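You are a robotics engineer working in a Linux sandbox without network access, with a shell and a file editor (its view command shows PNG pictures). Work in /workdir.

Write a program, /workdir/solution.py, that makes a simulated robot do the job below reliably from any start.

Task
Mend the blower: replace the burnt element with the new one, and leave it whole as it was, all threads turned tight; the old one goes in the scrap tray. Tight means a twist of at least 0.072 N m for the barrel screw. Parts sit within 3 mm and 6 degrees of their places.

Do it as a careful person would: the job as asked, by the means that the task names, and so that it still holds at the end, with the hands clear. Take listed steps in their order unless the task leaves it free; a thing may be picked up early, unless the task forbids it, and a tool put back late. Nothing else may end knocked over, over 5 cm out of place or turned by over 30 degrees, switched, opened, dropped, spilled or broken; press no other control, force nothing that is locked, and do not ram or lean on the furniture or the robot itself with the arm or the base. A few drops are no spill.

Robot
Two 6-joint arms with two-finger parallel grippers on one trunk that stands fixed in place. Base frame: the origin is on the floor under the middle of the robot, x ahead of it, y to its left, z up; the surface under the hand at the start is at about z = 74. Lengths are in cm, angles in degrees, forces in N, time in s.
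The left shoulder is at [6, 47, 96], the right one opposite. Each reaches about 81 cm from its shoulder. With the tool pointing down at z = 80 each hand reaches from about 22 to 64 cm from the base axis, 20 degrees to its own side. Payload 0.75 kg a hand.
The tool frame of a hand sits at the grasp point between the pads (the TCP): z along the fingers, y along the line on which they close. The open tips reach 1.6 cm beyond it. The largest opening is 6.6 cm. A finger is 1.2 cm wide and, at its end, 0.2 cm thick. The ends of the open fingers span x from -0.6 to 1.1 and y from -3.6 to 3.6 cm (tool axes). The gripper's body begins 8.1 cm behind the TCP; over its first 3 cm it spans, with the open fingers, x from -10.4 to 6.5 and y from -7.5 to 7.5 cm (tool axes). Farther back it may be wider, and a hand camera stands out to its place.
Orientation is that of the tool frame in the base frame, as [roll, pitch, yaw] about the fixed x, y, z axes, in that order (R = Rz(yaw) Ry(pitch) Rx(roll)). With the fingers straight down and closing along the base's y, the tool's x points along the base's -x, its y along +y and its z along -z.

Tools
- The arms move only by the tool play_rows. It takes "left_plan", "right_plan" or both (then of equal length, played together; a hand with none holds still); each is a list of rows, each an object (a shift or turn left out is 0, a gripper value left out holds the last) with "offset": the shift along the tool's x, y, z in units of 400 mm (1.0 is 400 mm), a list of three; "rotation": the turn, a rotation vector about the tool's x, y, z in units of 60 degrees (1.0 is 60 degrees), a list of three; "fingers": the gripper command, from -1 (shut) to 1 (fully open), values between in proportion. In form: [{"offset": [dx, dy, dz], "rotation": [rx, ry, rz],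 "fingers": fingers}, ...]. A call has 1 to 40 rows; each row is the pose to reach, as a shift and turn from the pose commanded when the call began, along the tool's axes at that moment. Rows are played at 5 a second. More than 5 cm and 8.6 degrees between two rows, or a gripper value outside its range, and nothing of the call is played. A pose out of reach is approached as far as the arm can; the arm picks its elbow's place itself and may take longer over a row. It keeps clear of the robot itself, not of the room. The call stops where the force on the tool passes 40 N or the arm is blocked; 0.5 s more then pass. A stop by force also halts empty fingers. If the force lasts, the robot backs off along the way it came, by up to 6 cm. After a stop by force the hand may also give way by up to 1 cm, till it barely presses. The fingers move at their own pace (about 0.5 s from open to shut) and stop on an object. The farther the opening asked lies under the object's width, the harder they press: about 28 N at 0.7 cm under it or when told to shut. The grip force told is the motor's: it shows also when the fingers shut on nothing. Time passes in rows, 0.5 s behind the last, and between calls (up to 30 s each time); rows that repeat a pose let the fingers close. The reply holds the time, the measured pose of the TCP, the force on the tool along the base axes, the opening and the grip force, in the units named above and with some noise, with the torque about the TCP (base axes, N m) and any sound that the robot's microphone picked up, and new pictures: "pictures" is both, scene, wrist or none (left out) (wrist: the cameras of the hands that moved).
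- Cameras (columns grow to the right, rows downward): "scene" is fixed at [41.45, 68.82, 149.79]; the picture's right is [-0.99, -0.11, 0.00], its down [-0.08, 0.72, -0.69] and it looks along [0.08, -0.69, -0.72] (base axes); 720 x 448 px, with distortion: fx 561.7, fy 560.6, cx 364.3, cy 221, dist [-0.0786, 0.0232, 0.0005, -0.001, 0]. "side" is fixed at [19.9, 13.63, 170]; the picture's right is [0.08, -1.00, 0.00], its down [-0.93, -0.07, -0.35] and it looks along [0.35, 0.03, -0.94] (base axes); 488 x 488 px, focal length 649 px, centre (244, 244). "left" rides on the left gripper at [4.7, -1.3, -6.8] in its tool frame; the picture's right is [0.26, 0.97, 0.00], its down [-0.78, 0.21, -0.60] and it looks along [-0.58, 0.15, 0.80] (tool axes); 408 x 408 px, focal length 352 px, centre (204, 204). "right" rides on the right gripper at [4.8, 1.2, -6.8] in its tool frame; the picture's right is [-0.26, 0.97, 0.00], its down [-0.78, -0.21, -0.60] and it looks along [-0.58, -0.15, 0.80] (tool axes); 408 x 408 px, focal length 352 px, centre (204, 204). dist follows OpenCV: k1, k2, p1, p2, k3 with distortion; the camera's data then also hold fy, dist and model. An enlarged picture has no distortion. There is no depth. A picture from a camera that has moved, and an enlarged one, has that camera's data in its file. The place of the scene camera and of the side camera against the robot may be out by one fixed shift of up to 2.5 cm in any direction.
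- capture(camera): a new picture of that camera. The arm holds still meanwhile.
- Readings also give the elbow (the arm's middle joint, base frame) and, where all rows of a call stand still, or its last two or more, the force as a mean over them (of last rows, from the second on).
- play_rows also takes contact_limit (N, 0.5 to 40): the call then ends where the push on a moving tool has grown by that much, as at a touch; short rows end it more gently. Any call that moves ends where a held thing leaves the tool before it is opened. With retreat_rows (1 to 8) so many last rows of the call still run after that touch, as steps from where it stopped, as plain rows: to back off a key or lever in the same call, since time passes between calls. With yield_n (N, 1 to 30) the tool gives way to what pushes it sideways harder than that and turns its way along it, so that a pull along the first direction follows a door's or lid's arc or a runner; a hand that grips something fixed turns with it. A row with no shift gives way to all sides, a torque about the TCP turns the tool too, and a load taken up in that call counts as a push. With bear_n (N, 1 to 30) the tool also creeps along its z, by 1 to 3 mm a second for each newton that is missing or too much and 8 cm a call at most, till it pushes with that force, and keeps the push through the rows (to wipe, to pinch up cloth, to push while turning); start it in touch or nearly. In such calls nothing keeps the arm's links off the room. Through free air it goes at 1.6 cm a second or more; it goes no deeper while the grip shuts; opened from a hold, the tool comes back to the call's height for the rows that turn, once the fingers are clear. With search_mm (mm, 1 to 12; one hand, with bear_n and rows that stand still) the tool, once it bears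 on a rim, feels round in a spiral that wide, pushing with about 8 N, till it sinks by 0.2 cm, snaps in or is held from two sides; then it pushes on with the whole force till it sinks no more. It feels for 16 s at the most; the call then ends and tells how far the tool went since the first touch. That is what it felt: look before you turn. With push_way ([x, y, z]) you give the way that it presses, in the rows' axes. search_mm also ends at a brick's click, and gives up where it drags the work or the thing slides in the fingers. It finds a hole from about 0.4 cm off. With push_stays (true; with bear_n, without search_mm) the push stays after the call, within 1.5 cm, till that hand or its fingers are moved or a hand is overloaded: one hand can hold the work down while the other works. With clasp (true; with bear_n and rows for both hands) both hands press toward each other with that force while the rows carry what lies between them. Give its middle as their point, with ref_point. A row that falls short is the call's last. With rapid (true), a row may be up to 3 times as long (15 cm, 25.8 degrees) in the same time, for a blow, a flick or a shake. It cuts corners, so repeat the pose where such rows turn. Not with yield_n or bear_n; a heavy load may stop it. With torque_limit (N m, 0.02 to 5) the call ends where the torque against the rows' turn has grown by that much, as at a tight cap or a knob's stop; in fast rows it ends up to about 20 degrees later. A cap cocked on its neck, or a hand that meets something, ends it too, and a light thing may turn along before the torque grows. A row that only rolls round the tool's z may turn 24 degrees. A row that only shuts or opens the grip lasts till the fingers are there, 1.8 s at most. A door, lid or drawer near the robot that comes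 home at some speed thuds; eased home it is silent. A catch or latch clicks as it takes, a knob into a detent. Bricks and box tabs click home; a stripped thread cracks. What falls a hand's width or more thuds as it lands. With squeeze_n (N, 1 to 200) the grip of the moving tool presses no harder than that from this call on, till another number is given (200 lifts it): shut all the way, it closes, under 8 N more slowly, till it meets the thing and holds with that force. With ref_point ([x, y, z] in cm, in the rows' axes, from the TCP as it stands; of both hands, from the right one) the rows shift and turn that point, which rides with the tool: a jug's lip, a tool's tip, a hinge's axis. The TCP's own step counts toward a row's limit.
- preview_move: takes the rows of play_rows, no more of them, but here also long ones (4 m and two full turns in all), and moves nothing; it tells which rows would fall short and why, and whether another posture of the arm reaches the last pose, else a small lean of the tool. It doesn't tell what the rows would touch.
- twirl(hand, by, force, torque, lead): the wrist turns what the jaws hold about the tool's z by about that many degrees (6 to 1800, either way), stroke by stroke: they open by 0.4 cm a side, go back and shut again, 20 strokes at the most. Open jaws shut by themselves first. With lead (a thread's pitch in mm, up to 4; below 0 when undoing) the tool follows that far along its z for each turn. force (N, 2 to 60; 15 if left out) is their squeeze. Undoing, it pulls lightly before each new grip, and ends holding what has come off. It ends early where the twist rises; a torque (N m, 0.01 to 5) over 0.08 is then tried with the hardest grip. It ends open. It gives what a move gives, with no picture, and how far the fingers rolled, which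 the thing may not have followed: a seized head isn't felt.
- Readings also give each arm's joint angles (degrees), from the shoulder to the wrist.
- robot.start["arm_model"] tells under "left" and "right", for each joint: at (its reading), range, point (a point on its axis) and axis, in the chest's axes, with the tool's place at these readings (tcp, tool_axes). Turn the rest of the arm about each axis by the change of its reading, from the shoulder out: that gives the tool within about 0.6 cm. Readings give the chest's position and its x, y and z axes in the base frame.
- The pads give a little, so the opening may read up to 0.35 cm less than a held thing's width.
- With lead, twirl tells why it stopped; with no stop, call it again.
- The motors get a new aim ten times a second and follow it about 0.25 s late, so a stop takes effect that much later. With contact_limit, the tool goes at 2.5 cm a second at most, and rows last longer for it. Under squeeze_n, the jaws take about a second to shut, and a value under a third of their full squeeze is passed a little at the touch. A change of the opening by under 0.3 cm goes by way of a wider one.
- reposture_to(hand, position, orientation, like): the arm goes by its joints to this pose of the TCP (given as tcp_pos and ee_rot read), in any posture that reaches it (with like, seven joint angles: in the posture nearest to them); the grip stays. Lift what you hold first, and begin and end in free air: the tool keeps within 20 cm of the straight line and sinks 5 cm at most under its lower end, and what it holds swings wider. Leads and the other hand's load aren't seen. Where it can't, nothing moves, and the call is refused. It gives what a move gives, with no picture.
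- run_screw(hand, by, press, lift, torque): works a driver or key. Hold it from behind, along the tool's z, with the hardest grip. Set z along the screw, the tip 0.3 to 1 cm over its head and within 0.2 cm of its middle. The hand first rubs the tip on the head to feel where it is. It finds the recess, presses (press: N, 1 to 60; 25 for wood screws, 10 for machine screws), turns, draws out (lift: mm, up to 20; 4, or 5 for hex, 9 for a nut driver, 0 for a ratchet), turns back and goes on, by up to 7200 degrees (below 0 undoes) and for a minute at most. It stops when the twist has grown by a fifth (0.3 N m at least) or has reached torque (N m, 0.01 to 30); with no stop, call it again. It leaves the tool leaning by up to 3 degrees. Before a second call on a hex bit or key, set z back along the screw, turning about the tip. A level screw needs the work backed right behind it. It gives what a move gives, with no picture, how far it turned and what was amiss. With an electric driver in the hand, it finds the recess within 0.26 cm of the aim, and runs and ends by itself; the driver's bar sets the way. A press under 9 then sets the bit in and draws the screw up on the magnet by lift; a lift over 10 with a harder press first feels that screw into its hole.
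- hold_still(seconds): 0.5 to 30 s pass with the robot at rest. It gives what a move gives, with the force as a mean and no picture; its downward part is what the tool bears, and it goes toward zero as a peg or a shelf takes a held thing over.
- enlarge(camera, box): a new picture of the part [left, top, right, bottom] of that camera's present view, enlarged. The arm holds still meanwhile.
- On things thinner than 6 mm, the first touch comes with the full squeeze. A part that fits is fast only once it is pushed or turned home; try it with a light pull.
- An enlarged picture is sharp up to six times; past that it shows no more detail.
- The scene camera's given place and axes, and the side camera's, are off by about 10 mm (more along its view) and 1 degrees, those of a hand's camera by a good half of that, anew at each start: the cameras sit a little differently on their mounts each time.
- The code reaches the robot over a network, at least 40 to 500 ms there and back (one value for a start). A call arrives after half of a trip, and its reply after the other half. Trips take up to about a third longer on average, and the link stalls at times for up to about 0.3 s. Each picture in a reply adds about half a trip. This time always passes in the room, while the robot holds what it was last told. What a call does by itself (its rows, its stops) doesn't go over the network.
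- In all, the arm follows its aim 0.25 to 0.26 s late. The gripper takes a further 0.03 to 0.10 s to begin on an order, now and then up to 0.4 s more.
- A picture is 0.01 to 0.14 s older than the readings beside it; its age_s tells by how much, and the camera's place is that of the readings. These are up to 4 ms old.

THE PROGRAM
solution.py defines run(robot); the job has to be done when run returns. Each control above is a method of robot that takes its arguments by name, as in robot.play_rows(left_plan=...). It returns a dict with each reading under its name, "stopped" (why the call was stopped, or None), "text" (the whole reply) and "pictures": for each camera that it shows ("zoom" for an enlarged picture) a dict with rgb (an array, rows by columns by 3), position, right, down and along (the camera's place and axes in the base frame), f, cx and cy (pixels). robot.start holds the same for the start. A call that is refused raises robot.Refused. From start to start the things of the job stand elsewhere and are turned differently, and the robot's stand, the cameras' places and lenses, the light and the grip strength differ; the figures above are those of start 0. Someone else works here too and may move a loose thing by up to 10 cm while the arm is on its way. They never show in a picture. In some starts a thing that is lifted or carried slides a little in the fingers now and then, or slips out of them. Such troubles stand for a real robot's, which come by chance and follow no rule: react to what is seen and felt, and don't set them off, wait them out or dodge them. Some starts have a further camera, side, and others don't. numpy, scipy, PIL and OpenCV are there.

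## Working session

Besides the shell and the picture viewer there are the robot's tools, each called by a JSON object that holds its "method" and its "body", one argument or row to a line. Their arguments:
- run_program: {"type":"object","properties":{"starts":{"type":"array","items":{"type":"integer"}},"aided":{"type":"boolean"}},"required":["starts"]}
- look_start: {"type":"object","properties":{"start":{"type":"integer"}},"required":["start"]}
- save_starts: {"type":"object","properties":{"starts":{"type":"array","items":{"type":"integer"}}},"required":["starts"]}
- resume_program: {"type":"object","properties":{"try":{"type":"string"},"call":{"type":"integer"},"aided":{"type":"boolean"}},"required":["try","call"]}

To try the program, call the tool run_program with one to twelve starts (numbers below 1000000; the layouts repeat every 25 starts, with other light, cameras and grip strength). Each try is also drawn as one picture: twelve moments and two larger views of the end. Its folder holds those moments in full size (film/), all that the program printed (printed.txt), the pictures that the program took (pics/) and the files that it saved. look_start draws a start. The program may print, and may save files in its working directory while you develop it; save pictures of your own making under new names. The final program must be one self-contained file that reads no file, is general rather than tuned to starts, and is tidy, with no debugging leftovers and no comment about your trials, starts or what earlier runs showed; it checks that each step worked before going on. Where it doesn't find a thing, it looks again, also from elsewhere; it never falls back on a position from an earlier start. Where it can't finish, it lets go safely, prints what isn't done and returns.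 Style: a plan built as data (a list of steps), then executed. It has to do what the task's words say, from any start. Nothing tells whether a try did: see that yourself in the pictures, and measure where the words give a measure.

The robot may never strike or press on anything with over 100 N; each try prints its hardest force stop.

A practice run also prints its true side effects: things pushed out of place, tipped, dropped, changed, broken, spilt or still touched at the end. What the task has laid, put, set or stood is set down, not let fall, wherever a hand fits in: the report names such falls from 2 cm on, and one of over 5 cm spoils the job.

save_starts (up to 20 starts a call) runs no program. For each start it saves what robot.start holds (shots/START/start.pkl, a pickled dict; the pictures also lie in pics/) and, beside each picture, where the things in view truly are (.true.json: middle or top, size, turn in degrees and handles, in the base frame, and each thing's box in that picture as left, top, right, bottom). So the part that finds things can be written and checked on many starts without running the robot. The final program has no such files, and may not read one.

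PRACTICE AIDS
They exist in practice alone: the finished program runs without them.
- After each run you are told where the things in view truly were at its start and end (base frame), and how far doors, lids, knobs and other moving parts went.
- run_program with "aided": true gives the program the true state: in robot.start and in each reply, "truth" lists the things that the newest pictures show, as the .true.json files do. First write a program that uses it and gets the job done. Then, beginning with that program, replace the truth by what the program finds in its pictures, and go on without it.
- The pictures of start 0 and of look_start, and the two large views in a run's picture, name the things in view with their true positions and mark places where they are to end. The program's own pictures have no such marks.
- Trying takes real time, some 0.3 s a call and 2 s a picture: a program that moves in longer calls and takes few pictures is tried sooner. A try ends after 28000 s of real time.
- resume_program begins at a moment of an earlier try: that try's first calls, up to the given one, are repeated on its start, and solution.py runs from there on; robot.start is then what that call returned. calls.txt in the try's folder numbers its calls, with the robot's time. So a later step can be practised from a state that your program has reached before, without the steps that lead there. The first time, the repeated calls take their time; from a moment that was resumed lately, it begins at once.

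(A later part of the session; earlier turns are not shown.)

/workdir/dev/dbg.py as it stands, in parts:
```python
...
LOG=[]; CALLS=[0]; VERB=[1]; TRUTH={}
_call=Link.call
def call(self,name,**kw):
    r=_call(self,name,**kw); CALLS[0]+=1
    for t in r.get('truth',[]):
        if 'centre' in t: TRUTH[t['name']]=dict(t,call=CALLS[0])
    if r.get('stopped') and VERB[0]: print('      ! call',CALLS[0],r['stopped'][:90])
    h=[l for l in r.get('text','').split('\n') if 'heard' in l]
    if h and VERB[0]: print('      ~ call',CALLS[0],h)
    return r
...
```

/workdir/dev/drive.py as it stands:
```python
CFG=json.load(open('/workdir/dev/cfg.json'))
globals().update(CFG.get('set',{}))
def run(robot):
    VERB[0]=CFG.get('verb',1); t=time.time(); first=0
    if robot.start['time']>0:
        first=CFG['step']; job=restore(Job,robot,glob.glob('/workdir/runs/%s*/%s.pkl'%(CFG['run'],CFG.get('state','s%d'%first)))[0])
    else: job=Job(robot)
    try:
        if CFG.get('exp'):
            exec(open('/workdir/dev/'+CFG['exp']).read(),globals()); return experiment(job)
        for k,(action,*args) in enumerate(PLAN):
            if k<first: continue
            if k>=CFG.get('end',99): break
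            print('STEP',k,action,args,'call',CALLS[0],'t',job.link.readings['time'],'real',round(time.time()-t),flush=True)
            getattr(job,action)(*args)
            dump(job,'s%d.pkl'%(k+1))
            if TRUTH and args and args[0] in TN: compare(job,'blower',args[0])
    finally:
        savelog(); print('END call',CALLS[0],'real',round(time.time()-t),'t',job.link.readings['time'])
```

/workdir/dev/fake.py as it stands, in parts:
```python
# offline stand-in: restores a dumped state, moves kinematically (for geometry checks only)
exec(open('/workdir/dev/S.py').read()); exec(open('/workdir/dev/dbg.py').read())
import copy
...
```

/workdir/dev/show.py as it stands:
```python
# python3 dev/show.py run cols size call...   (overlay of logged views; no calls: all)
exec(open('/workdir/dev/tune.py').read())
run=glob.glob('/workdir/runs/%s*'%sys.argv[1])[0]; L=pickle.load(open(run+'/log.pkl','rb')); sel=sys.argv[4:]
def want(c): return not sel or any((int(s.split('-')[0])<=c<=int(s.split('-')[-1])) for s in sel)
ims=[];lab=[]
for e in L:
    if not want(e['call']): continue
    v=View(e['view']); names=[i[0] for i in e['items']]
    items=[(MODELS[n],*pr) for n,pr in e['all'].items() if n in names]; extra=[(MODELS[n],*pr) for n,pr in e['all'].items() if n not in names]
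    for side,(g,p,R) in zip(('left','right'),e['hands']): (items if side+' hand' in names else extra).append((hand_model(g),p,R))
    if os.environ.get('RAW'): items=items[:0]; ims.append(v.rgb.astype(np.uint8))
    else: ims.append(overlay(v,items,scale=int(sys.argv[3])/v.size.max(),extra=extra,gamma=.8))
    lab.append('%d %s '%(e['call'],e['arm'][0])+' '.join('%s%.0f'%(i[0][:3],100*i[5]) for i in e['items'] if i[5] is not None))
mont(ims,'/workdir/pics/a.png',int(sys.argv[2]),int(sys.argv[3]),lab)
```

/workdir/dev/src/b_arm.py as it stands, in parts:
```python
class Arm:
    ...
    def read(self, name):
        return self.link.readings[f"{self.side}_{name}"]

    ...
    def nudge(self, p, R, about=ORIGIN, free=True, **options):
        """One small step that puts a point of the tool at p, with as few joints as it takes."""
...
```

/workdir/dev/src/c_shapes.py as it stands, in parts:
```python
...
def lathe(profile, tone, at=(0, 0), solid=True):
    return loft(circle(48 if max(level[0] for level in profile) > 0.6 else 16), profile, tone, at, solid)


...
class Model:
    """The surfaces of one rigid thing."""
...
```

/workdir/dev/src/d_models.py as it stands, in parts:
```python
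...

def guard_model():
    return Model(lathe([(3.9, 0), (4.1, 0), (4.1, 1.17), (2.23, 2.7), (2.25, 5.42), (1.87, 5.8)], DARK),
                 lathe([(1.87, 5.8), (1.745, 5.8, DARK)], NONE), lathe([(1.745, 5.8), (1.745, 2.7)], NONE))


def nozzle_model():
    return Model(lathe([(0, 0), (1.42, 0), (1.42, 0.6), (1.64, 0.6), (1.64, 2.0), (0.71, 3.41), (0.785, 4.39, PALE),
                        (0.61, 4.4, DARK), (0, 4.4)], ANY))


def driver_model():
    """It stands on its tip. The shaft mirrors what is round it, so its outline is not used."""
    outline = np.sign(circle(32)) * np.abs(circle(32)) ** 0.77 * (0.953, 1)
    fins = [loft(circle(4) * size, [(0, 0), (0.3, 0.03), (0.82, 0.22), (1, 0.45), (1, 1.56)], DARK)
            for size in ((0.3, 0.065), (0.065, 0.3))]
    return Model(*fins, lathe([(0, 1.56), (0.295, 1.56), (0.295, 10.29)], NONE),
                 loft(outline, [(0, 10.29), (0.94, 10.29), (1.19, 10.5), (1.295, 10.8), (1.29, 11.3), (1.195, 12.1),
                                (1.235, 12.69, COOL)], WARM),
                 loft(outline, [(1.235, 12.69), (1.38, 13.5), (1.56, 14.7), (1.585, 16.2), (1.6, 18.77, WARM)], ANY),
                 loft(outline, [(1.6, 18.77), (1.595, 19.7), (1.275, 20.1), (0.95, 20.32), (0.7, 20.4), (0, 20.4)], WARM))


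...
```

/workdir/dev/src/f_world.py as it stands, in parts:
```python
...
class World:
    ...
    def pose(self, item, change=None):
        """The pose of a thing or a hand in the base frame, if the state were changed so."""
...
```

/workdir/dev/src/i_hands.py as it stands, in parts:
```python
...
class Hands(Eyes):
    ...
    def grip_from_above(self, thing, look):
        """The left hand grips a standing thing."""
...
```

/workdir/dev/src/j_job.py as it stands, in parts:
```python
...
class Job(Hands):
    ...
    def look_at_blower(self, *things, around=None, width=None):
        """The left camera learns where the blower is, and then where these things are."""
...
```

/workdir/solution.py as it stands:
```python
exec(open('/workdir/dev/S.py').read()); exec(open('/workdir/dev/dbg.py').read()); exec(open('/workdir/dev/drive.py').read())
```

View /workdir/pics/a.png

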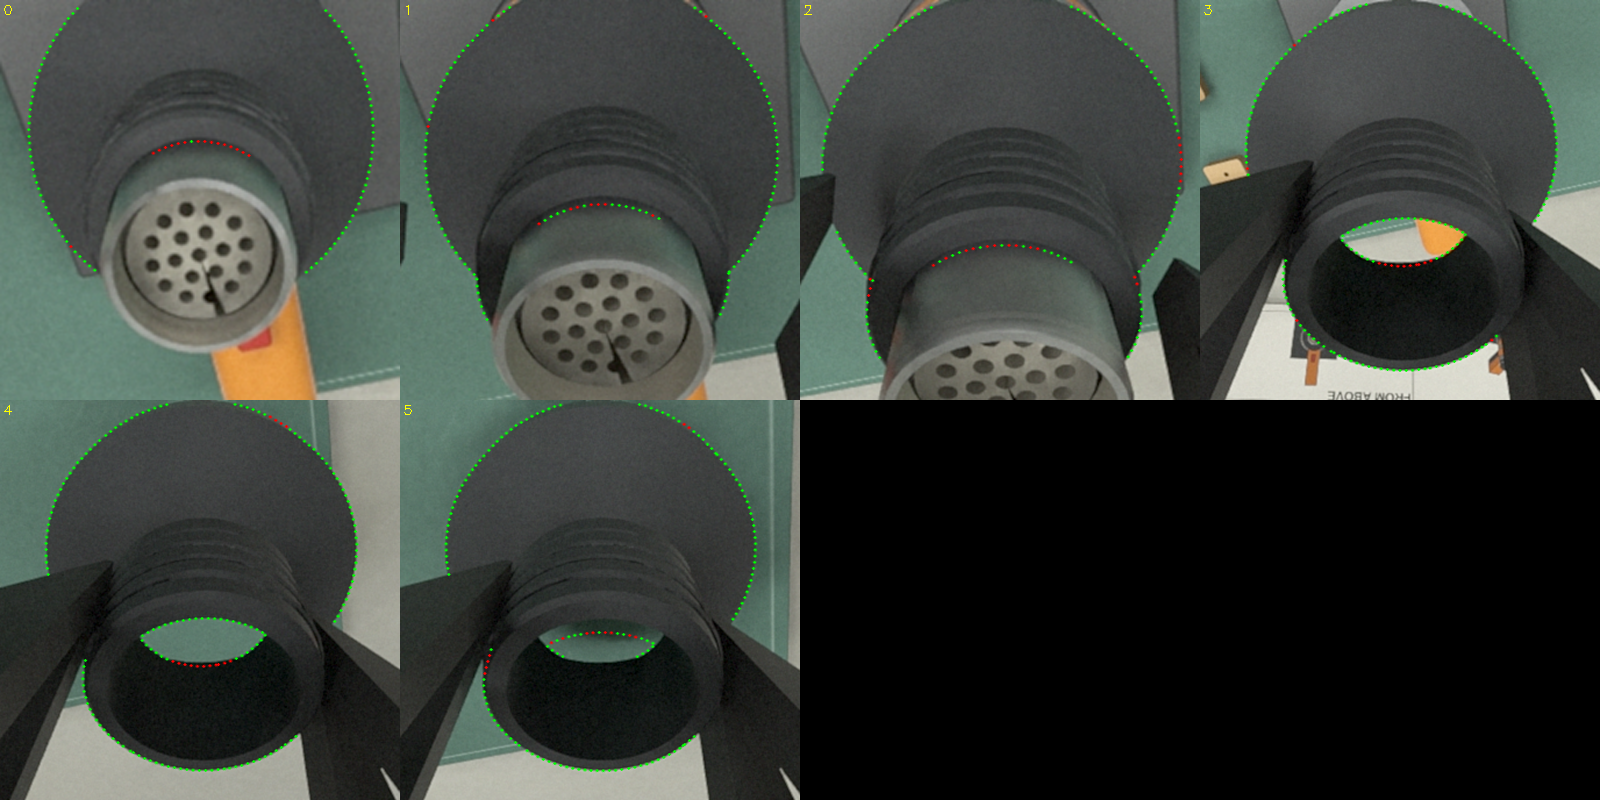

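```bash
cd /workdir; python3 - <<'E'
f='dev/src/d_models.py'; s=open(f).read()
a=s.index("def guard_model"); b=s.index("def driver_model")
s=s[:a]+'''def guard_model():
    return Model(lathe([(3.75, 0), (4.1, 0), (4.1, 1.17), (2.2, 2.7), (2.155, 5.63), (1.985, 5.8), (1.69, 5.8),
                        (1.73, 2.65), (3.75, 1), (3.75, 0)], DARK))


def nozzle_model():
    return Model(lathe([(0, 0), (1.4, 0), (1.4, 0.58), (1.647, 0.58), (1.647, 1.97), (0.74, 3.4), (0.75, 4.39),
                        (0.637, 4.4, DARK), (0, 4.4)], ANY))


'''+s[b:]
open(f,'w').write(s)
E
python3 dev/refit.py 054 guard 4 400 75-102;  python3 dev/refit.py 054 nozzle 4 400 44-74
echo '{"verb":1,"run":"062","step":8,"end":12,"set":{"WELL_SEEN":0.45}}' > dev/cfg.json
```

```text
78 0.85 112 [-0.   -0.    0.03] [-0.04  0.44  0.03]
80 0.86 129 [-0.    0.    0.01] [ 0.03  0.34 -0.02]
82 0.80 134 [0.01 0.   0.01] [-0.01  0.04  0.06]
87 0.92 153 [-0.02  0.01 -0.02] [ 0.79  1.79 -0.12]
90 0.92 172 [ 0.01  0.02 -0.13] [ 0.75 -1.23  0.  ]
93 0.90 172 [ 0.03  0.02 -0.08] [ 0.2  -2.74  0.04]
96 0.85 155 [ 0.02  0.02 -0.11] [ 0.5  -1.67  0.07]
46 0.79 169 [-0.01 -0.    0.03] [0.05 0.11 0.06]
48 0.96 241 [ 0.01 -0.    0.02] [ 0.13 -0.17 -0.  ]
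50 0.96 311 [ 0.02 -0.    0.  ] [ 0.13 -0.06 -0.  ]
61 0.93 253 [ 0.03 -0.02 -0.01] [-0.48 -0.76 -0.11]
64 0.95 255 [ 0.04 -0.02 -0.01] [-0.42 -0.82 -0.04]
67 0.99 254 [ 0.03 -0.01  0.01] [-0.24 -0.96  0.  ]
69 0.96 254 [ 0.02 -0.01  0.01] [-0.23 -0.91 -0.03]
```

{"method": "resume_program", "body": {
  "try": "062_start0",
  "call": 529,
  "aided": true
}}

```text
start 0: the program ran to its end; ended at 923 s after 256 calls; force stops 0; side effects: none; picture: runs/063_start0/film.png
truly, at the start (base frame, cm): steel barrel middle [45.5, 24.0, 88.1], turned -90.0 degrees; heat guard middle [45.5, 24.0, 87.3], turned -90.0 degrees; new element middle [54.9, 2.4, 76.1], turned -71.0 degrees; nozzle middle [45.5, 24.0, 93.5], turned -90.0 degrees; scrap tray top [51.0, -6.0, 75.3], turned -90.0 degrees; cross screwdriver middle [34.0, 0.0, 76.4], turned 90.0 degrees; hand blower middle [49.2, 24.0, 79.8], turned -90.0 degrees; blower kit board middle [44.0, 24.0, 74.9], turned -90.0 degrees; scrap tray middle [51.0, -6.0, 76.3], turned -90.0 degrees
truly, at the end (base frame, cm): ceramic diffuser middle [45.5, 24.0, 90.4], turned -91.0 degrees; steel barrel middle [45.6, 24.0, 88.1], turned -90.0 degrees; new element middle [45.5, 23.9, 86.6], turned -90.0 degrees; barrel screw middle [45.5, 27.0, 84.9], turned 106.0 degrees; barrel screw middle [45.5, 20.8, 84.9], turned -165.0 degrees; burnt element middle [50.3, -6.1, 76.5], turned -45.0 degrees; scrap tray top [51.0, -6.1, 75.3], turned -90.0 degrees; hand blower middle [49.3, 23.9, 79.8], turned -90.0 degrees; blower kit board middle [44.0, 24.0, 74.9], turned -90.0 degrees; cross screwdriver middle [33.8, 0.0, 76.2], turned 93.0 degrees; scrap tray middle [51.0, -6.1, 76.3], turned -90.0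 degrees; blower leaflet middle [80.6, 15.7, 87.3], turned -108.0 degrees
STEP 8 scrap ['burnt element'] call 529 t 653.1 real 0
   shut 539 left burnt element gap [2.16] h 3.84 off [-0.02 -0.    0.  ] axis [-0.  0. -1.]
      ~ call 540 ['heard: pop']
   shut 565 right burnt element gap [2.13] h 0.70 off [ 0.   -0.04  0.38] axis [-1.  0.  0.]
   = 582 blower err[ 0.56 -0.58  0.29] tilt 0.2/0 yaw -1/-90.0; burnt element err[ 0.47 -0.87  0.21] tilt 90.0/90 yaw 44/-45.0
STEP 9 put_on ['new element'] call 582 t 712.4 real 58
   shut 610 left new element gap [2.16] h 3.92 off [0.29 0.04 1.3 ] axis [-0.98  0.04  0.21]
   shut 656 right new element gap [2.16] h 0.77 off [ 0.   -0.04  0.72] axis [-1.  0.  0.]
   shut 673 left new element gap [2.16] h 3.83 off [-0.01 -0.05 -0.  ] axis [-0.  0. -1.]
   entry new element [-0.03  0.05  0.41]
      ~ call 699 ['heard: snap']
   seat new element [ 0.2  -0.32 -0.03] [ -2.04   4.61 179.33]
   = 702 blower err[ 0.57 -0.58  0.29] tilt 0.2/0 yaw -1/-90.0; new element err[ 0.59 -0.52  0.18] tilt 0.2/0 yaw 179/-90.0
STEP 10 put_on ['sleeve'] call 702 t 841.8 real 186
   shut 711 left sleeve gap [2.76] h 4.21 off [ 0.03 -0.06  0.  ] axis [ 0. -0. -1.]
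   entry sleeve [ 0.04 -0.03  4.84]
   seat sleeve [0.   0.07 0.04] [0.1  0.17 0.07]
   = 737 blower err[ 0.61 -0.6   0.28] tilt 0.2/0 yaw -1/-90.0; sleeve err[ 0.64 -0.63  0.22] tilt 0.2/0 yaw -1/-92.0
STEP 11 put_on ['barrel'] call 737 t 876.4 real 225
   shut 748 left barrel gap [3.22] h 6.16 off [-0.05  0.02 -0.  ] axis [ 0. -0. -1.]
   entry barrel [-0.04 -0.02  6.41]
   seat barrel [0.03 0.02 0.03] [-0.05  0.22 -0.1 ]
   = 785 blower err[ 0.6  -0.62  0.28] tilt 0.2/0 yaw -1/-90.0; barrel err[ 0.53 -0.64  0.27] tilt 0.2/0 yaw -1/-90.0
END call 785 real 283 t 923.3
```

```bash
cd /workdir; python3 dev/show.py 063 7 260 566-702; echo '{"verb":1,"run":"063","step":12,"set":{"WELL_SEEN":0.45}}' > dev/cfg.json
```

```text
(no output)
```

View /workdir/pics/a.png

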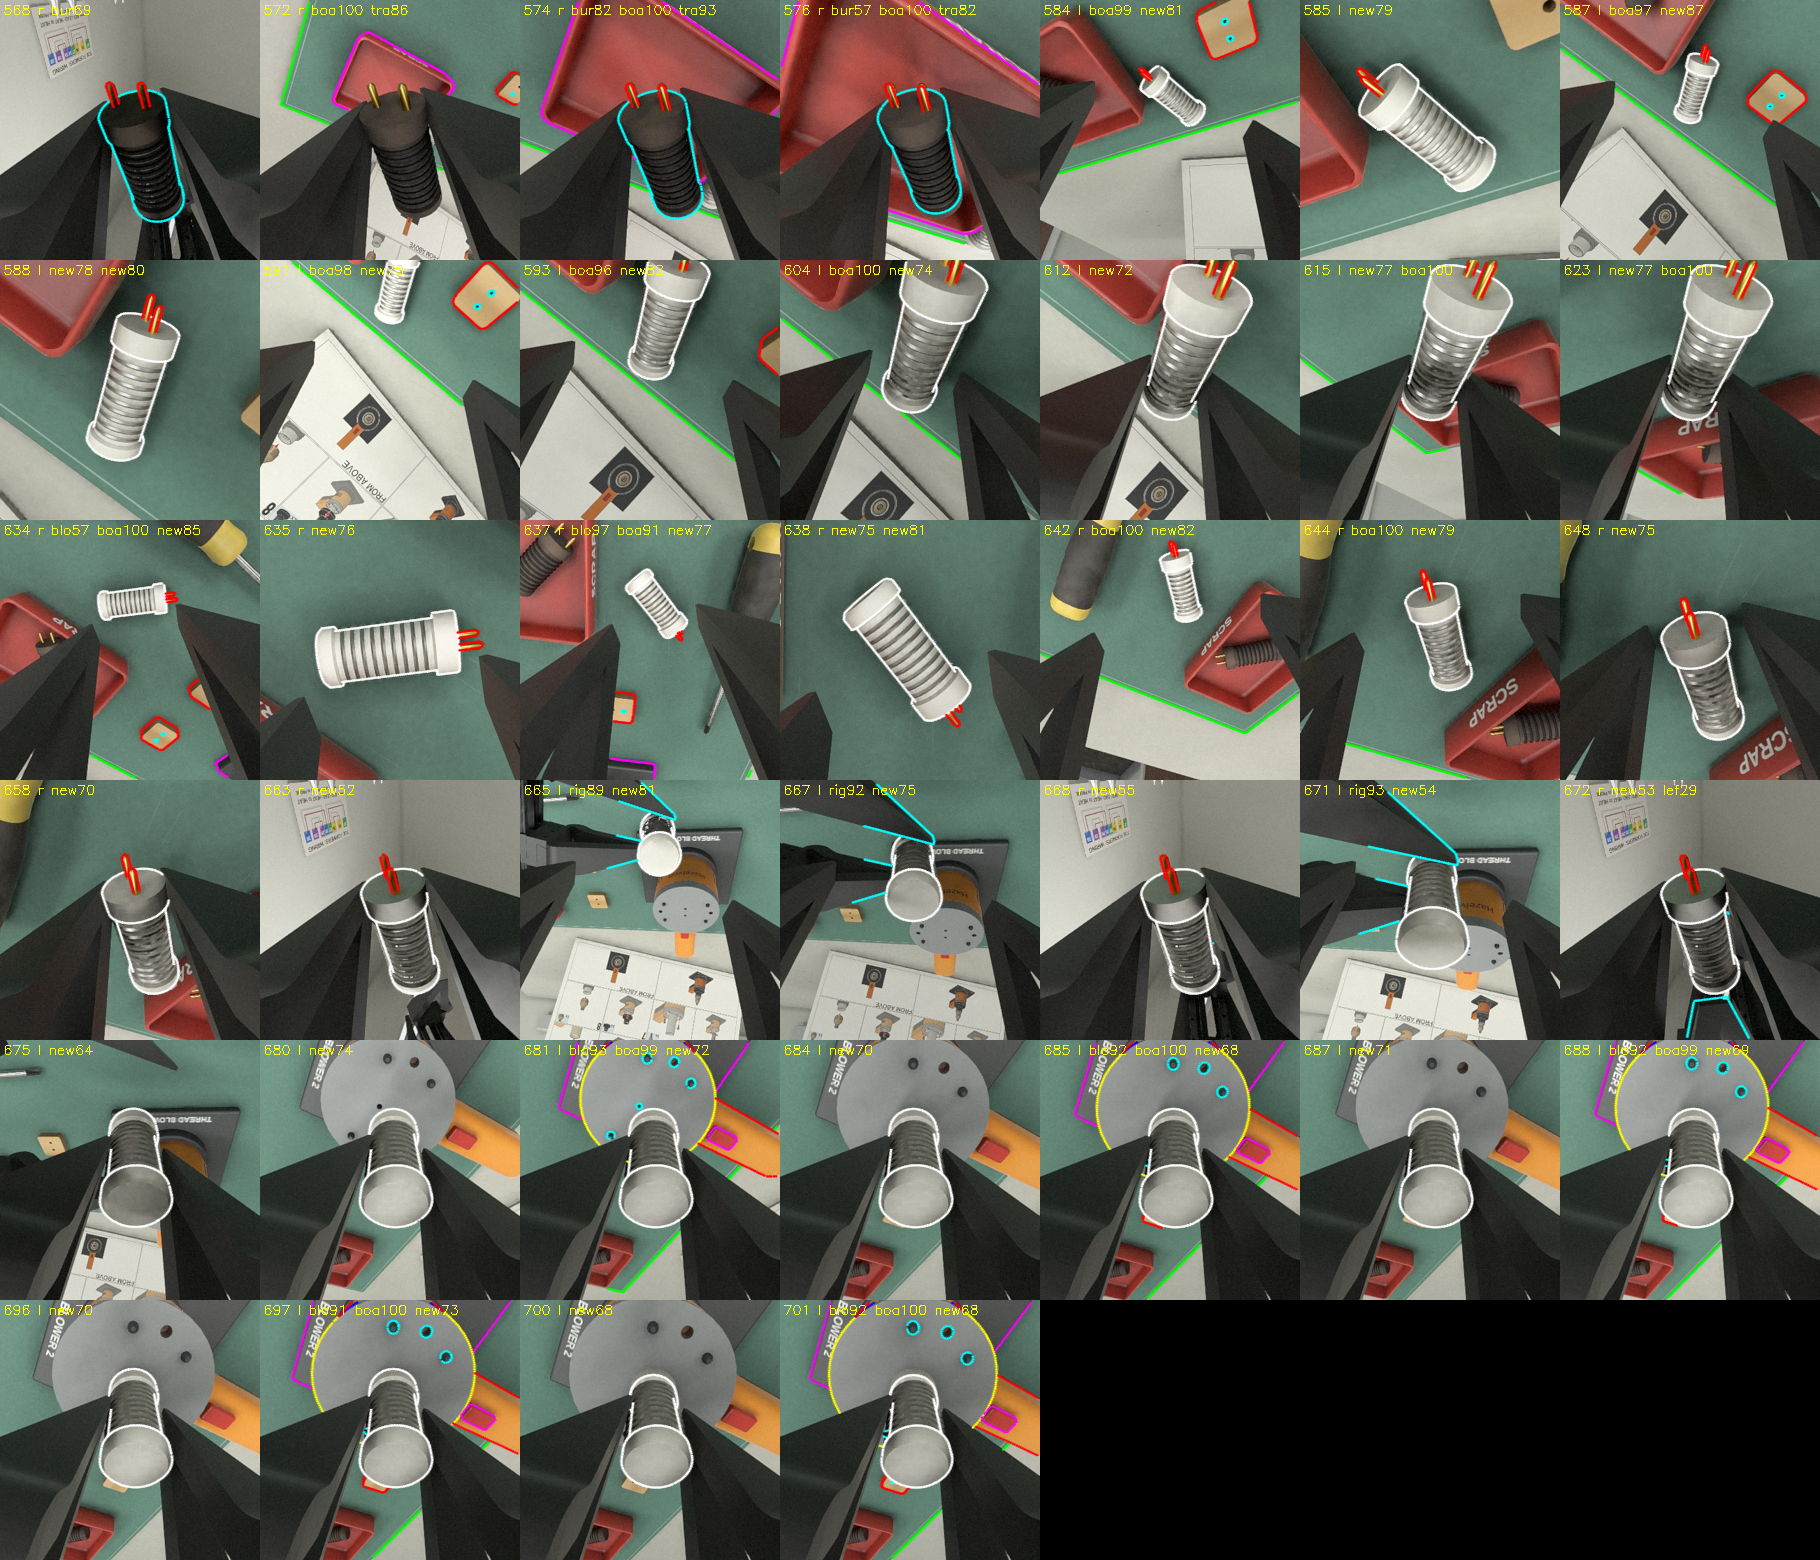

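{"method": "resume_program", "body": {
  "try": "063_start0",
  "call": 785,
  "aided": true
}}

```text
start 0: the program ran to its end; ended at 1375 s after 399 calls; force stops 0; side effects: none; picture: runs/064_start0/film.png
truly, at the start (base frame, cm): steel barrel middle [45.5, 24.0, 88.1], turned -90.0 degrees; heat guard middle [45.5, 24.0, 87.3], turned -90.0 degrees; new element middle [54.9, 2.4, 76.1], turned -71.0 degrees; nozzle middle [45.5, 24.0, 93.5], turned -90.0 degrees; scrap tray top [51.0, -6.0, 75.3], turned -90.0 degrees; cross screwdriver middle [34.0, 0.0, 76.4], turned 90.0 degrees; hand blower middle [49.2, 24.0, 79.8], turned -90.0 degrees; blower kit board middle [44.0, 24.0, 74.9], turned -90.0 degrees; scrap tray middle [51.0, -6.0, 76.3], turned -90.0 degrees
truly, at the end (base frame, cm): ceramic diffuser middle [45.6, 24.0, 90.4], turned -91.0 degrees; steel barrel middle [45.6, 24.1, 88.1], turned -90.0 degrees; heat guard middle [45.6, 24.0, 87.3], turned -90.0 degrees; new element middle [45.6, 24.0, 86.6], turned -90.0 degrees; barrel screw middle [45.6, 27.1, 84.4], turned 70.0 degrees; barrel screw middle [45.6, 20.9, 84.4], turned 129.0 degrees; nozzle middle [45.7, 24.0, 93.6], turned -89.0 degrees; burnt element middle [50.3, -6.1, 76.5], turned -45.0 degrees; scrap tray top [51.0, -6.1, 75.3], turned -90.0 degrees; hand blower middle [49.3, 24.0, 79.8], turned -90.0 degrees; blower kit board middle [44.0, 24.0, 74.9], turned -90.0 degrees; cross screwdriver middle [33.8, 0.1, 76.2], turned 93.0 degrees; scrap tray middle [51.0, -6.1, 76.3], turned -90.0 degrees
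 tighten [1] call 930 t 1100.7 real 185
   before [ 0.   -3.16  1.13]   stroke 1 1 269 [-0.07 -3.3   1.08] 98.34 tip 0.96 [-0.07  0.   12.97] 0.01 [84.4, 84.8]
   before [ 0.04 -3.16  1.09]   stroke 1 1 270 [-0.03 -3.31  1.04] 98.29 tip 0.98 [-0.05 -0.   12.97] 0.02 [84.4, 84.8]
   before [ 0.03 -3.2   1.05]   stroke 1 1 269 [-0.04 -3.32  0.98] 98.23 tip 0.95 [-0.07 -0.   12.96] 0.02 [84.4, 84.7]
   before [ 0.02 -3.16  0.96]   stroke 1 1 269 [-0.07 -3.33  0.92] 98.17 tip 0.94 [-0.07 -0.   12.96] -0.01 [84.4, 84.6]
   before [ 0.09 -3.03  1.21]   stroke 1 1 270 [ 0.04 -3.31  0.87] 98.1 tip 1.00 [-0.07 -0.   12.95] 0.01 [84.4, 84.6]
   before [ 0.04 -3.16  0.85]   stroke 1 1 269 [-0.06 -3.27  0.79] 98.02 tip 0.94 [-0.16 -0.03 12.95] -0.02 [84.4, 84.5]
   before [ 0.18 -2.96  1.12]   stroke 1 1 270 [-0.13 -3.64  1.01] 98.23 tip 0.97 [-0.18  0.   12.95] 0.02 [84.4, 84.5]
   before [-0.01 -3.19  0.82]   stroke 1 1 270 [-0.11 -3.31  0.68] 97.93 tip 0.97 [-0.2   0.01 12.95] 0.02 [84.4, 84.4]
   before [-0.02 -3.14  0.72]      ! call 1041 stopped in row 8 (left hand): the torque grew by the amount asked; the commanded pose is n
   stroke 1 1 125 [ 0.15 -3.32  0.69] 97.89 tip 0.97 [-0.19  0.01 12.94] -0.25 [84.4, 84.4]
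   before [-0.01 -3.18  0.76]      ! call 1052 stopped in row 5 (left hand): the torque grew by the amount asked; the commanded pose is n
   stroke 1 1 60 [ 0.12 -3.21  0.7 ] 97.91 tip 0.92 [-0.19  0.01 12.94] -0.36 [84.4, 84.4]
STEP 14 put_back ['driver'] call 1055 t 1243.5 real 363
   shut 1070 right driver gap [2.26] h 10.94 off [ 0.   -0.03  0.35] axis [-1. -0.  0.]
   = 1088 blower err[ 0.52 -0.54  0.26] tilt 0.2/0 yaw -1/-90.0; driver err[ 0.64 -0.74  0.09] tilt 86.8/79 yaw -91/93.0
STEP 15 put_on ['guard'] call 1088 t 1288.5 real 408
   shut 1104 left guard gap [4.34] h 4.90 off [-0.14  0.07 -0.  ] axis [ 0. -0. -1.]
   entry guard [-0.    0.1   4.32]
   seat guard [0.01 0.01 0.06] [-0.19  0.41  0.01]
   = 1146 blower err[ 0.67 -0.55  0.25] tilt 0.2/0 yaw -1/-90.0; guard err[ 0.6  -0.59  0.19] tilt 0.2/0 yaw -1/-90.0
STEP 16 put_on ['nozzle'] call 1146 t 1340.4 real 455
   shut 1156 left nozzle gap [3.15] h 2.22 off [ 0.01 -0.02  0.  ] axis [ 0. -0. -1.]
   entry nozzle [ 0.03 -0.01  7.06]
   seat nozzle [ 0.07 -0.02  7.06] [-0.16 -0.35  0.1 ]
   = 1183 blower err[ 0.66 -0.54  0.24] tilt 0.1/0 yaw -1/-90.0; nozzle err[ 0.49 -0.47  0.08] tilt 0.1/0 yaw -1/-89.0
STEP 17 clear_hands [] call 1183 t 1372.7 real 490
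END call 1184 real 491 t 1375.2
```

```bash
cd /workdir; grep -n "heard" runs/05[3-7]*/printed.txt | cut -c1-150; grep -l nozz runs/*/printed.txt | tr '\n' ' '; echo; head -c 2500 runs/064_start0/printed.txt; grep -h "heard" runs/0[0-4]*/printed.txt | sed 's/.*heard/heard/' | sort | uniq -c; ls runs/064_start0 runs/064_start0/film; ls pics
```

```text
runs/054_start0/printed.txt:2:      ~ call 59 ['heard: pop']
runs/005_start0/printed.txt runs/007_start0/printed.txt runs/008_start0/printed.txt runs/050_start0/printed.txt runs/052_start0/printed.txt runs/053_start0/printed.txt runs/054_start0/printed.txt runs/064_start0/printed.txt 
STEP 12 tighten [0] call 785 t 923.3 real 0
   shut 801 right driver gap [2.26] h 10.87 off [-0.    0.06  0.38] axis [-1.   -0.01 -0.01]
   shut 829 left driver gap [2.44] h 13.02 off [-0.05  0.03 -0.  ] axis [ 0.  0. -1.]
   before [0.04 3.05 1.16]   stroke 0 1 270 [-0.02  2.83  1.11] 98.35 tip 0.93 [ 0.05  0.03 12.98] 0.04 [84.8, 84.9]
   before [0.03 3.03 1.1 ]   stroke 0 1 269 [-0.    2.83  1.06] 98.29 tip 0.95 [ 0.02 -0.01 12.98] 0.01 [84.8, 84.9]
   before [-0.03  3.04  1.06]   stroke 0 1 270 [-0.06  2.85  1.  ] 98.22 tip 0.95 [-0.02 -0.01 12.98] 0.0 [84.7, 84.9]
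   before [0.04 3.04 1.  ]   stroke 0 1 269 [-0.01  2.86  0.95] 98.17 tip 0.93 [ 0.01  0.   12.97] 0.02 [84.6, 84.9]
   before [0.04 3.06 1.07]   stroke 0 1 270 [0.01 2.87 0.89] 98.11 tip 0.96 [-0.01 -0.01 12.97] 0.04 [84.6, 84.9]
   before [-0.01  3.05  0.9 ]   stroke 0 1 270 [-0.03  2.86  0.82] 98.04 tip 0.96 [-0.04 -0.01 12.97] 0.05 [84.5, 84.9]
   before [0.02 3.04 0.83]   stroke 0 1 270 [-0.08  2.87  0.77] 97.99 tip 0.99 [-0.04 -0.01 12.97] 0.03 [84.5, 84.9]
   before [0.02 3.03 0.76]   stroke 0 1 270 [-0.03  2.86  0.7 ] 97.93 tip 0.96 [-0.04 -0.   12.97] 0.02 [84.4, 84.9]
   before [0.04 3.04 0.71]      ! call 928 stopped in row 3 (left hand): the torque grew by the amount asked; the commanded pose is n
   stroke 0 1 38 [0.11 3.04 0.72] 97.94 tip 0.96 [-0.05  0.   12.97] -0.01 [84.4, 84.9]
STEP 13 tighten [1] call 930 t 1100.7 real 185
   before [ 0.   -3.16  1.13]   stroke 1 1 269 [-0.07 -3.3   1.08] 98.34 tip 0.96 [-0.07  0.   12.97] 0.01 [84.4, 84.8]
   before [ 0.04 -3.16  1.09]   stroke 1 1 270 [-0.03 -3.31  1.04] 98.29 tip 0.98 [-0.05 -0.   12.97] 0.02 [84.4, 84.8]
   before [ 0.03 -3.2   1.05]   stroke 1 1 269 [-0.04 -3.32  0.98] 98.23 tip 0.95 [-0.07 -0.   12.96] 0.02 [84.4, 84.7]
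   before [ 0.02 -3.16  0.96]   stroke 1 1 269 [-0.07 -3.33  0.92] 98.17 tip 0.94 [-0.07 -0.   12.96] -0.01 [84.4, 84.6]
   before [ 0.09 -3.03  1.21]   stroke 1 1 270 [ 0.04 -3.31  0.87] 98.1 tip 1.00 [-0.07 -0.   12.95] 0.01 [84.4, 84.6]
   before [ 0.04 -3.16  0.85]   stroke 1 1 269 [-0.06 -3.27  0.79] 98.02 tip 0.94 [-0.16 -0.03 12.95] -0.02 [84.4, 84.5]
   before [ 0.18 -2.96  1.12]   stroke 1 1 270 [-0.13 -3.64  1.01] 98.23 tip 0.97 [-0.18  0.   12.95] 0.02 [84.4, 84.5]
   before [-0.01 -3.19  0.82]   stroke 1 1 270 [-0.11 -3.31  0.68] 97.93 tip 0.97 [-0.2   0.01 12.95] 0.02 [84.4, 84.4]
   before [-0.02 -3.14  0.72]      ! call 1041 stopped in row 8 (left hand): the torque grew by the amount as      5 heard: pop']
      1 heard: snap']
runs/064_start0:
calls.txt
film
film.png
log.pkl
pics
printed.txt
s13.pkl
s14.pkl
s15.pkl
s16.pkl
s17.pkl
s18.pkl
solution.py

runs/064_start0/film:
00_651s.png
01_686s.png
02_764s.png
03_805s.png
04_847s.png
05_940s.png
06_991s.png
07_1099s.png
08_1158s.png
09_1219s.png
10_1352s.png
11_1375s.png
a.png
b.png
scenes.png
sides.png
```

View /workdir/runs/064_start0/film.png

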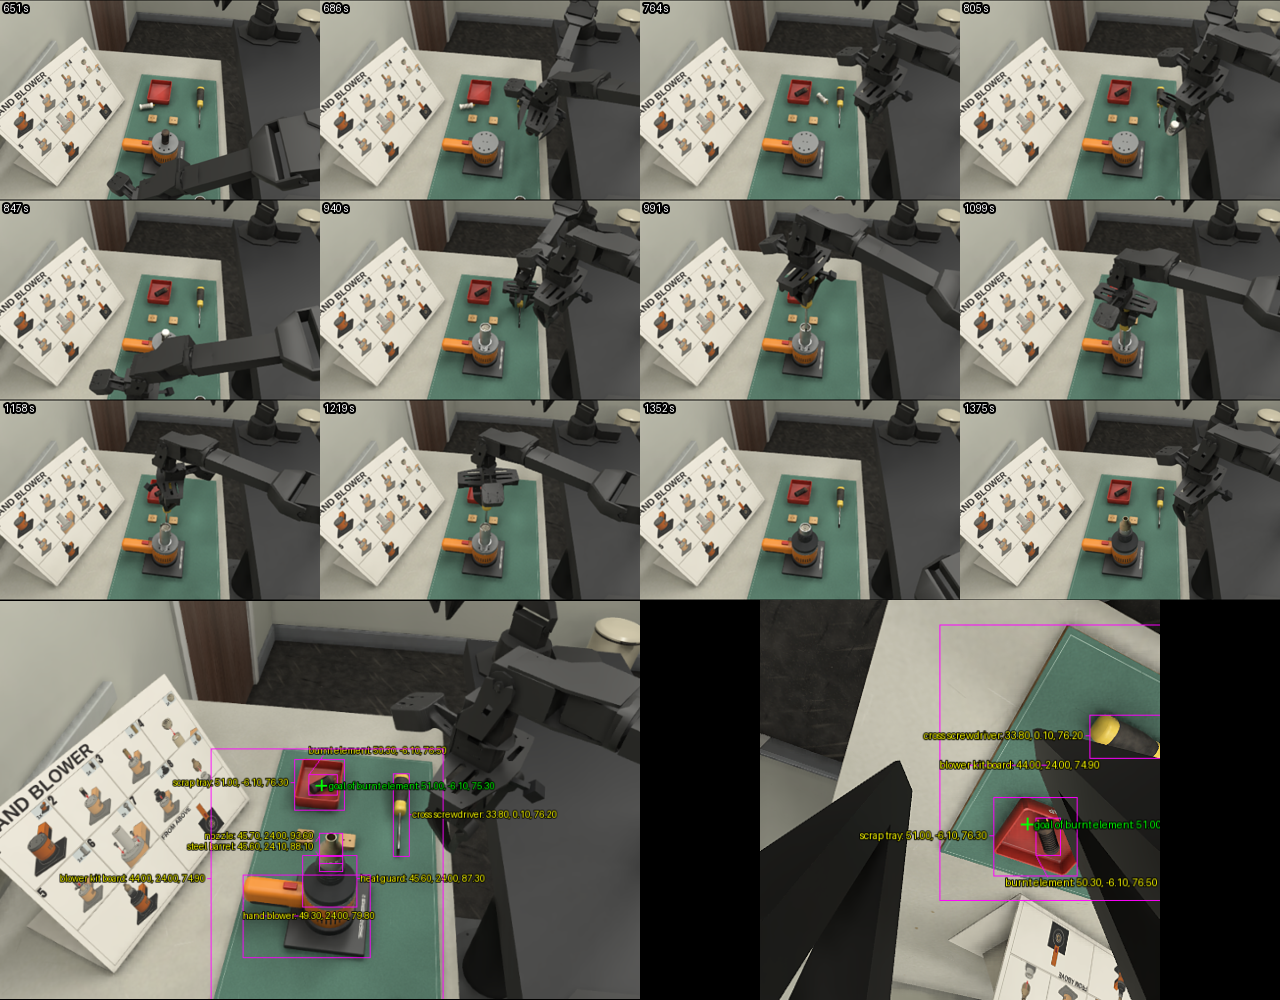

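```bash
cd /workdir; python3 - <<'E'
f='dev/dbg.py'; s=open(f).read()
s=s.replace("    r=_call(self,name,**kw); CALLS[0]+=1\n","    t0=time.time(); s0=self.readings['time']; r=_call(self,name,**kw); CALLS[0]+=1; e=SPENT.setdefault(name,[0,0,0]); e[0]+=1; e[1]+=time.time()-t0; e[2]+=self.readings['time']-s0\n")
s=s.replace("LOG=[];","SPENT={}; LOG=[];")
open(f,'w').write(s)
f='dev/drive.py'; s=open(f).read()
s=s.replace("job.link.readings['time'])\n","job.link.readings['time'],'cpu',round(time.process_time()),{k:np.round(v).tolist() for k,v in SPENT.items()})\n") if 'cpu' not in s else s
open(f,'w').write(s)
E
cat > dev/exp.py <<'E'
def experiment(job):
    w=job.world; L=job.left; n=w['nozzle']
    job.grip_from_above(n,lambda rest:job.look_at_blower(n))
    p,R=L.pose()
    for d in (.3,.6,.9,1.2,1.5,1.8):
        L.nudge(p-d*Z,R,free=False); r=job.link.call('hold_still',seconds=.6)
        print(d,L.pose()[0]-p,L.read('wrist_force'),[t['centre'] for t in r['truth'] if t['name']=='nozzle'])
    for d in (0,-.3,-.6,-.9,-1.2,-1.5,-1.8):
        L.nudge(p-d*Z,R,free=False); r=job.link.call('hold_still',seconds=.6)
        print(d,L.pose()[0]-p,L.read('wrist_force'),[t['centre'] for t in r['truth'] if t['name']=='nozzle'])
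E
echo '{"exp":"exp.py","verb":1,"run":"064","step":17,"set":{"WELL_SEEN":0.45}}' > dev/cfg.json
ls -ld --time-style=full-iso runs/012_*/calls.txt | awk '{print $7,$9}'; wc -l runs/012_start0/calls.txt; nproc
```

```text
00:00:00.000000000 runs/012_start0/calls.txt
00:00:00.000000000 runs/012_start1/calls.txt
00:00:00.000000000 runs/012_start10/calls.txt
00:00:00.000000000 runs/012_start11/calls.txt
00:00:00.000000000 runs/012_start2/calls.txt
00:00:00.000000000 runs/012_start3/calls.txt
00:00:00.000000000 runs/012_start4/calls.txt
00:00:00.000000000 runs/012_start5/calls.txt
00:00:00.000000000 runs/012_start6/calls.txt
00:00:00.000000000 runs/012_start7/calls.txt
00:00:00.000000000 runs/012_start8/calls.txt
00:00:00.000000000 runs/012_start9/calls.txt
30 runs/012_start0/calls.txt
2
```

{"method": "resume_program", "body": {
  "try": "064_start0",
  "call": 1183,
  "aided": true
}}

```text
start 0: the program ran to its end; ended at 1410 s after 38 calls; force stops 0; side effects: bl nozzle is still touched; picture: runs/065_start0/film.png
truly, at the start (base frame, cm): steel barrel middle [45.5, 24.0, 88.1], turned -90.0 degrees; heat guard middle [45.5, 24.0, 87.3], turned -90.0 degrees; new element middle [54.9, 2.4, 76.1], turned -71.0 degrees; nozzle middle [45.5, 24.0, 93.5], turned -90.0 degrees; scrap tray top [51.0, -6.0, 75.3], turned -90.0 degrees; cross screwdriver middle [34.0, 0.0, 76.4], turned 90.0 degrees; hand blower middle [49.2, 24.0, 79.8], turned -90.0 degrees; blower kit board middle [44.0, 24.0, 74.9], turned -90.0 degrees; scrap tray middle [51.0, -6.0, 76.3], turned -90.0 degrees
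truly, at the end (base frame, cm): ceramic diffuser middle [45.2, 24.2, 90.4], turned -93.0 degrees; steel barrel middle [45.2, 24.2, 88.1], turned -91.0 degrees; heat guard middle [45.1, 24.2, 87.3], turned -91.0 degrees; barrel screw middle [45.2, 27.2, 84.4], turned 69.0 degrees; barrel screw middle [45.1, 21.0, 84.4], turned 128.0 degrees; nozzle middle [45.7, 23.9, 95.7], turned -85.0 degrees; burnt element middle [50.3, -6.1, 76.5], turned -45.0 degrees; scrap tray top [51.0, -6.1, 75.3], turned -90.0 degrees; hand blower middle [48.9, 24.1, 79.8], turned -91.0 degrees; blower kit board middle [44.0, 24.0, 74.9], turned -90.0 degrees; cross screwdriver middle [33.8, 0.1, 76.2], turned 93.0 degrees; scrap tray middle [51.0, -6.1, 76.3], turned -90.0 degrees; blower leaflet middle [80.6, 15.7, 87.3], turned -108.0 degrees
   shut 1195 left nozzle gap [3.2] h 2.06 off [ 0.03  0.03 -0.  ] axis [-0.  0. -1.]
0.3 [ 0.01 -0.   -0.02] [-3.2, 2.5, 7.4] [[45.7, 24.0, 93.6]]
0.6 [ 0.03 -0.02 -0.09] [0.8, 1.1, 16.4] [[45.7, 24.0, 93.6]]
0.9 [ 0.15 -0.06 -0.67] [1.0, -1.0, 17.3] [[45.7, 24.0, 93.6]]
1.2 [ 0.14 -0.07 -1.35] [-2.2, 1.7, 13.3] [[45.7, 24.0, 93.6]]
1.5 [ 0.08 -0.06 -1.36] [14.8, -7.9, 0.9] [[45.7, 24.0, 93.6]]
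1.8 [ 0.1  -0.05 -1.36] [9.0, -4.1, 11.4] [[45.7, 24.0, 93.6]]
0 [-0.4   0.09 -1.15] [-0.6, 0.6, -17.1] [[45.2, 24.1, 93.6]]
-0.3 [-0.42  0.09 -0.59] [1.3, -1.4, -20.8] [[45.2, 24.1, 93.7]]
-0.6 [-0.15  0.07 -0.16] [6.8, -4.4, -22.5] [[45.5, 24.1, 93.8]]
-0.9 [ 0.48 -0.12  3.7 ] [-0.2, -0.9, -5.3] [[46.2, 23.9, 97.6]]
-1.2 [-0.21  0.17  1.07] [0.2, 0.2, 2.2] [[45.5, 24.2, 95.0]]
-1.5 [-0.2   0.01  1.25] [-1.1, 1.2, 0.4] [[45.5, 24.0, 95.2]]
-1.8 [-0.03 -0.1   1.72] [7.5, -4.9, -2.5] [[45.7, 23.9, 95.7]]
END call 1221 real 74 t 1410.2 cpu 2 {'play_rows': [22.0, 38.0, 22.0], 'capture': [3.0, 1.0, 0.0], 'hold_still': [13.0, 34.0, 15.0]}
```

```bash
cd /workdir; cat > dev/exp.py <<'E'
def experiment(job):
    w=job.world; L=job.left; n=w['nozzle']
    HOLDS['nozzle']=Hold(5.25,1.3,1.4,200)
    job.grip_from_above(n,lambda rest:job.look_at_blower(n))
    p,R=L.pose()
    for d in (.3,.6,.9,1.2,1.5,1.8,2.1):
        r=L.nudge(p-d*Z,R,free=False)
        print(d,L.pose()[0]-p,L.read('wrist_force'),L.gap,[t['centre'] for t in r['truth'] if t['name']=='nozzle'])
        if 'snap' in r['text']: break
    for d in (0,-.3,-.6,-.9,-1.2):
        r=L.nudge(p-d*Z,R,free=False)
        print(d,L.pose()[0]-p,L.read('wrist_force'),[t['centre'] for t in r['truth'] if t['name']=='nozzle'])
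E
sed -n 55,62p runs/054_start0/calls.txt
```

```text
55 82.5 s play_rows
56 83.3 s play_rows
57 85.2 s play_rows
58 86.0 s play_rows
59 86.8 s play_rows
60 87.7 s play_rows
61 87.7 s capture
62 88.0 s capture
```

{"method": "resume_program", "body": {
  "try": "064_start0",
  "call": 1183,
  "aided": true
}}

```text
start 0: the program ran to its end; ended at 1389 s after 17 calls; force stops 0; side effects: bl nozzle is still touched; picture: runs/066_start0/film.png
truly, at the start (base frame, cm): steel barrel middle [45.5, 24.0, 88.1], turned -90.0 degrees; heat guard middle [45.5, 24.0, 87.3], turned -90.0 degrees; new element middle [54.9, 2.4, 76.1], turned -71.0 degrees; nozzle middle [45.5, 24.0, 93.5], turned -90.0 degrees; scrap tray top [51.0, -6.0, 75.3], turned -90.0 degrees; cross screwdriver middle [34.0, 0.0, 76.4], turned 90.0 degrees; hand blower middle [49.2, 24.0, 79.8], turned -90.0 degrees; blower kit board middle [44.0, 24.0, 74.9], turned -90.0 degrees; scrap tray middle [51.0, -6.0, 76.3], turned -90.0 degrees
truly, at the end (base frame, cm): ceramic diffuser middle [45.6, 24.0, 90.4], turned -91.0 degrees; steel barrel middle [45.6, 24.1, 88.1], turned -90.0 degrees; heat guard middle [45.6, 24.0, 87.3], turned -90.0 degrees; nozzle middle [45.6, 24.0, 94.8], turned -89.0 degrees; burnt element middle [50.3, -6.1, 76.5], turned -45.0 degrees; scrap tray top [51.0, -6.1, 75.3], turned -90.0 degrees; hand blower middle [49.3, 24.0, 79.8], turned -90.0 degrees; blower kit board middle [44.1, 24.0, 74.9], turned -90.0 degrees; cross screwdriver middle [33.8, 0.1, 76.2], turned 93.0 degrees; scrap tray middle [51.0, -6.1, 76.3], turned -90.0 degrees; blower leaflet middle [80.6, 15.7, 87.3], turned -108.0 degrees
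   shut 1194 left nozzle gap [1.35] h 5.29 off [-0.01  0.02 -0.  ] axis [ 0.01  0.   -1.  ]
      ~ call 1195 ['heard: snap']
0.3 [-0.01  0.03 -0.17] [4.2, -1.5, 10.1] 1.35 [[45.6, 24.0, 93.5]]
0 [-0.02  0.02 -0.16] [-8.7, 5.6, -0.8] [[45.6, 24.0, 93.5]]
-0.3 [-0.03  0.02 -0.16] [-1.0, 0.6, -9.7] [[45.6, 24.1, 93.5]]
      ~ call 1198 ['heard: pop']
-0.6 [-0.06  0.    0.66] [1.9, -0.4, -5.6] [[45.6, 24.0, 94.3]]
-0.9 [-0.03 -0.02  0.95] [1.0, 0.3, -5.3] [[45.6, 24.0, 94.6]]
-1.2 [-0.02 -0.03  1.15] [1.9, -0.3, -6.0] [[45.6, 24.0, 94.8]]
END call 1200 real 17 t 1388.7 cpu 2 {'play_rows': [14.0, 15.0, 16.0], 'capture': [3.0, 1.0, 0.0]}
```

```bash
cd /workdir; python3 dev/refit.py 063 "new element" 5 340 604 658 663 667 671 675 680 687 696 700
```

```text
604 0.76 311 [-0. -0.  0.] [ 0.19 -0.24 -0.25]
658 0.72 290 [-0.  0.  0.] [-0.03 -0.01 -0.58]
663 0.51 306 [-0.01  0.01  0.01] [ 0.11  0.08 -0.27]
667 0.76 167 [-0.   -0.05  0.02] [-0.47  0.05 -0.07]
671 0.56 226 [ 0.02 -0.08  0.16] [-1.28  1.6  -0.03]
675 0.65 233 [-0.  0. -0.] [-0.01 -0.02 -0.04]
680 0.74 236 [-0. -0.  0.] [ 0.    0.02 -0.04]
687 0.70 235 [-0. -0. -0.] [ 0.    0.   -0.04]
696 0.70 236 [-0. -0.  0.] [ 0.    0.01 -0.04]
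700 0.68 230 [-0.03  0.01 -0.02] [-0.05  0.19 -0.04]
```

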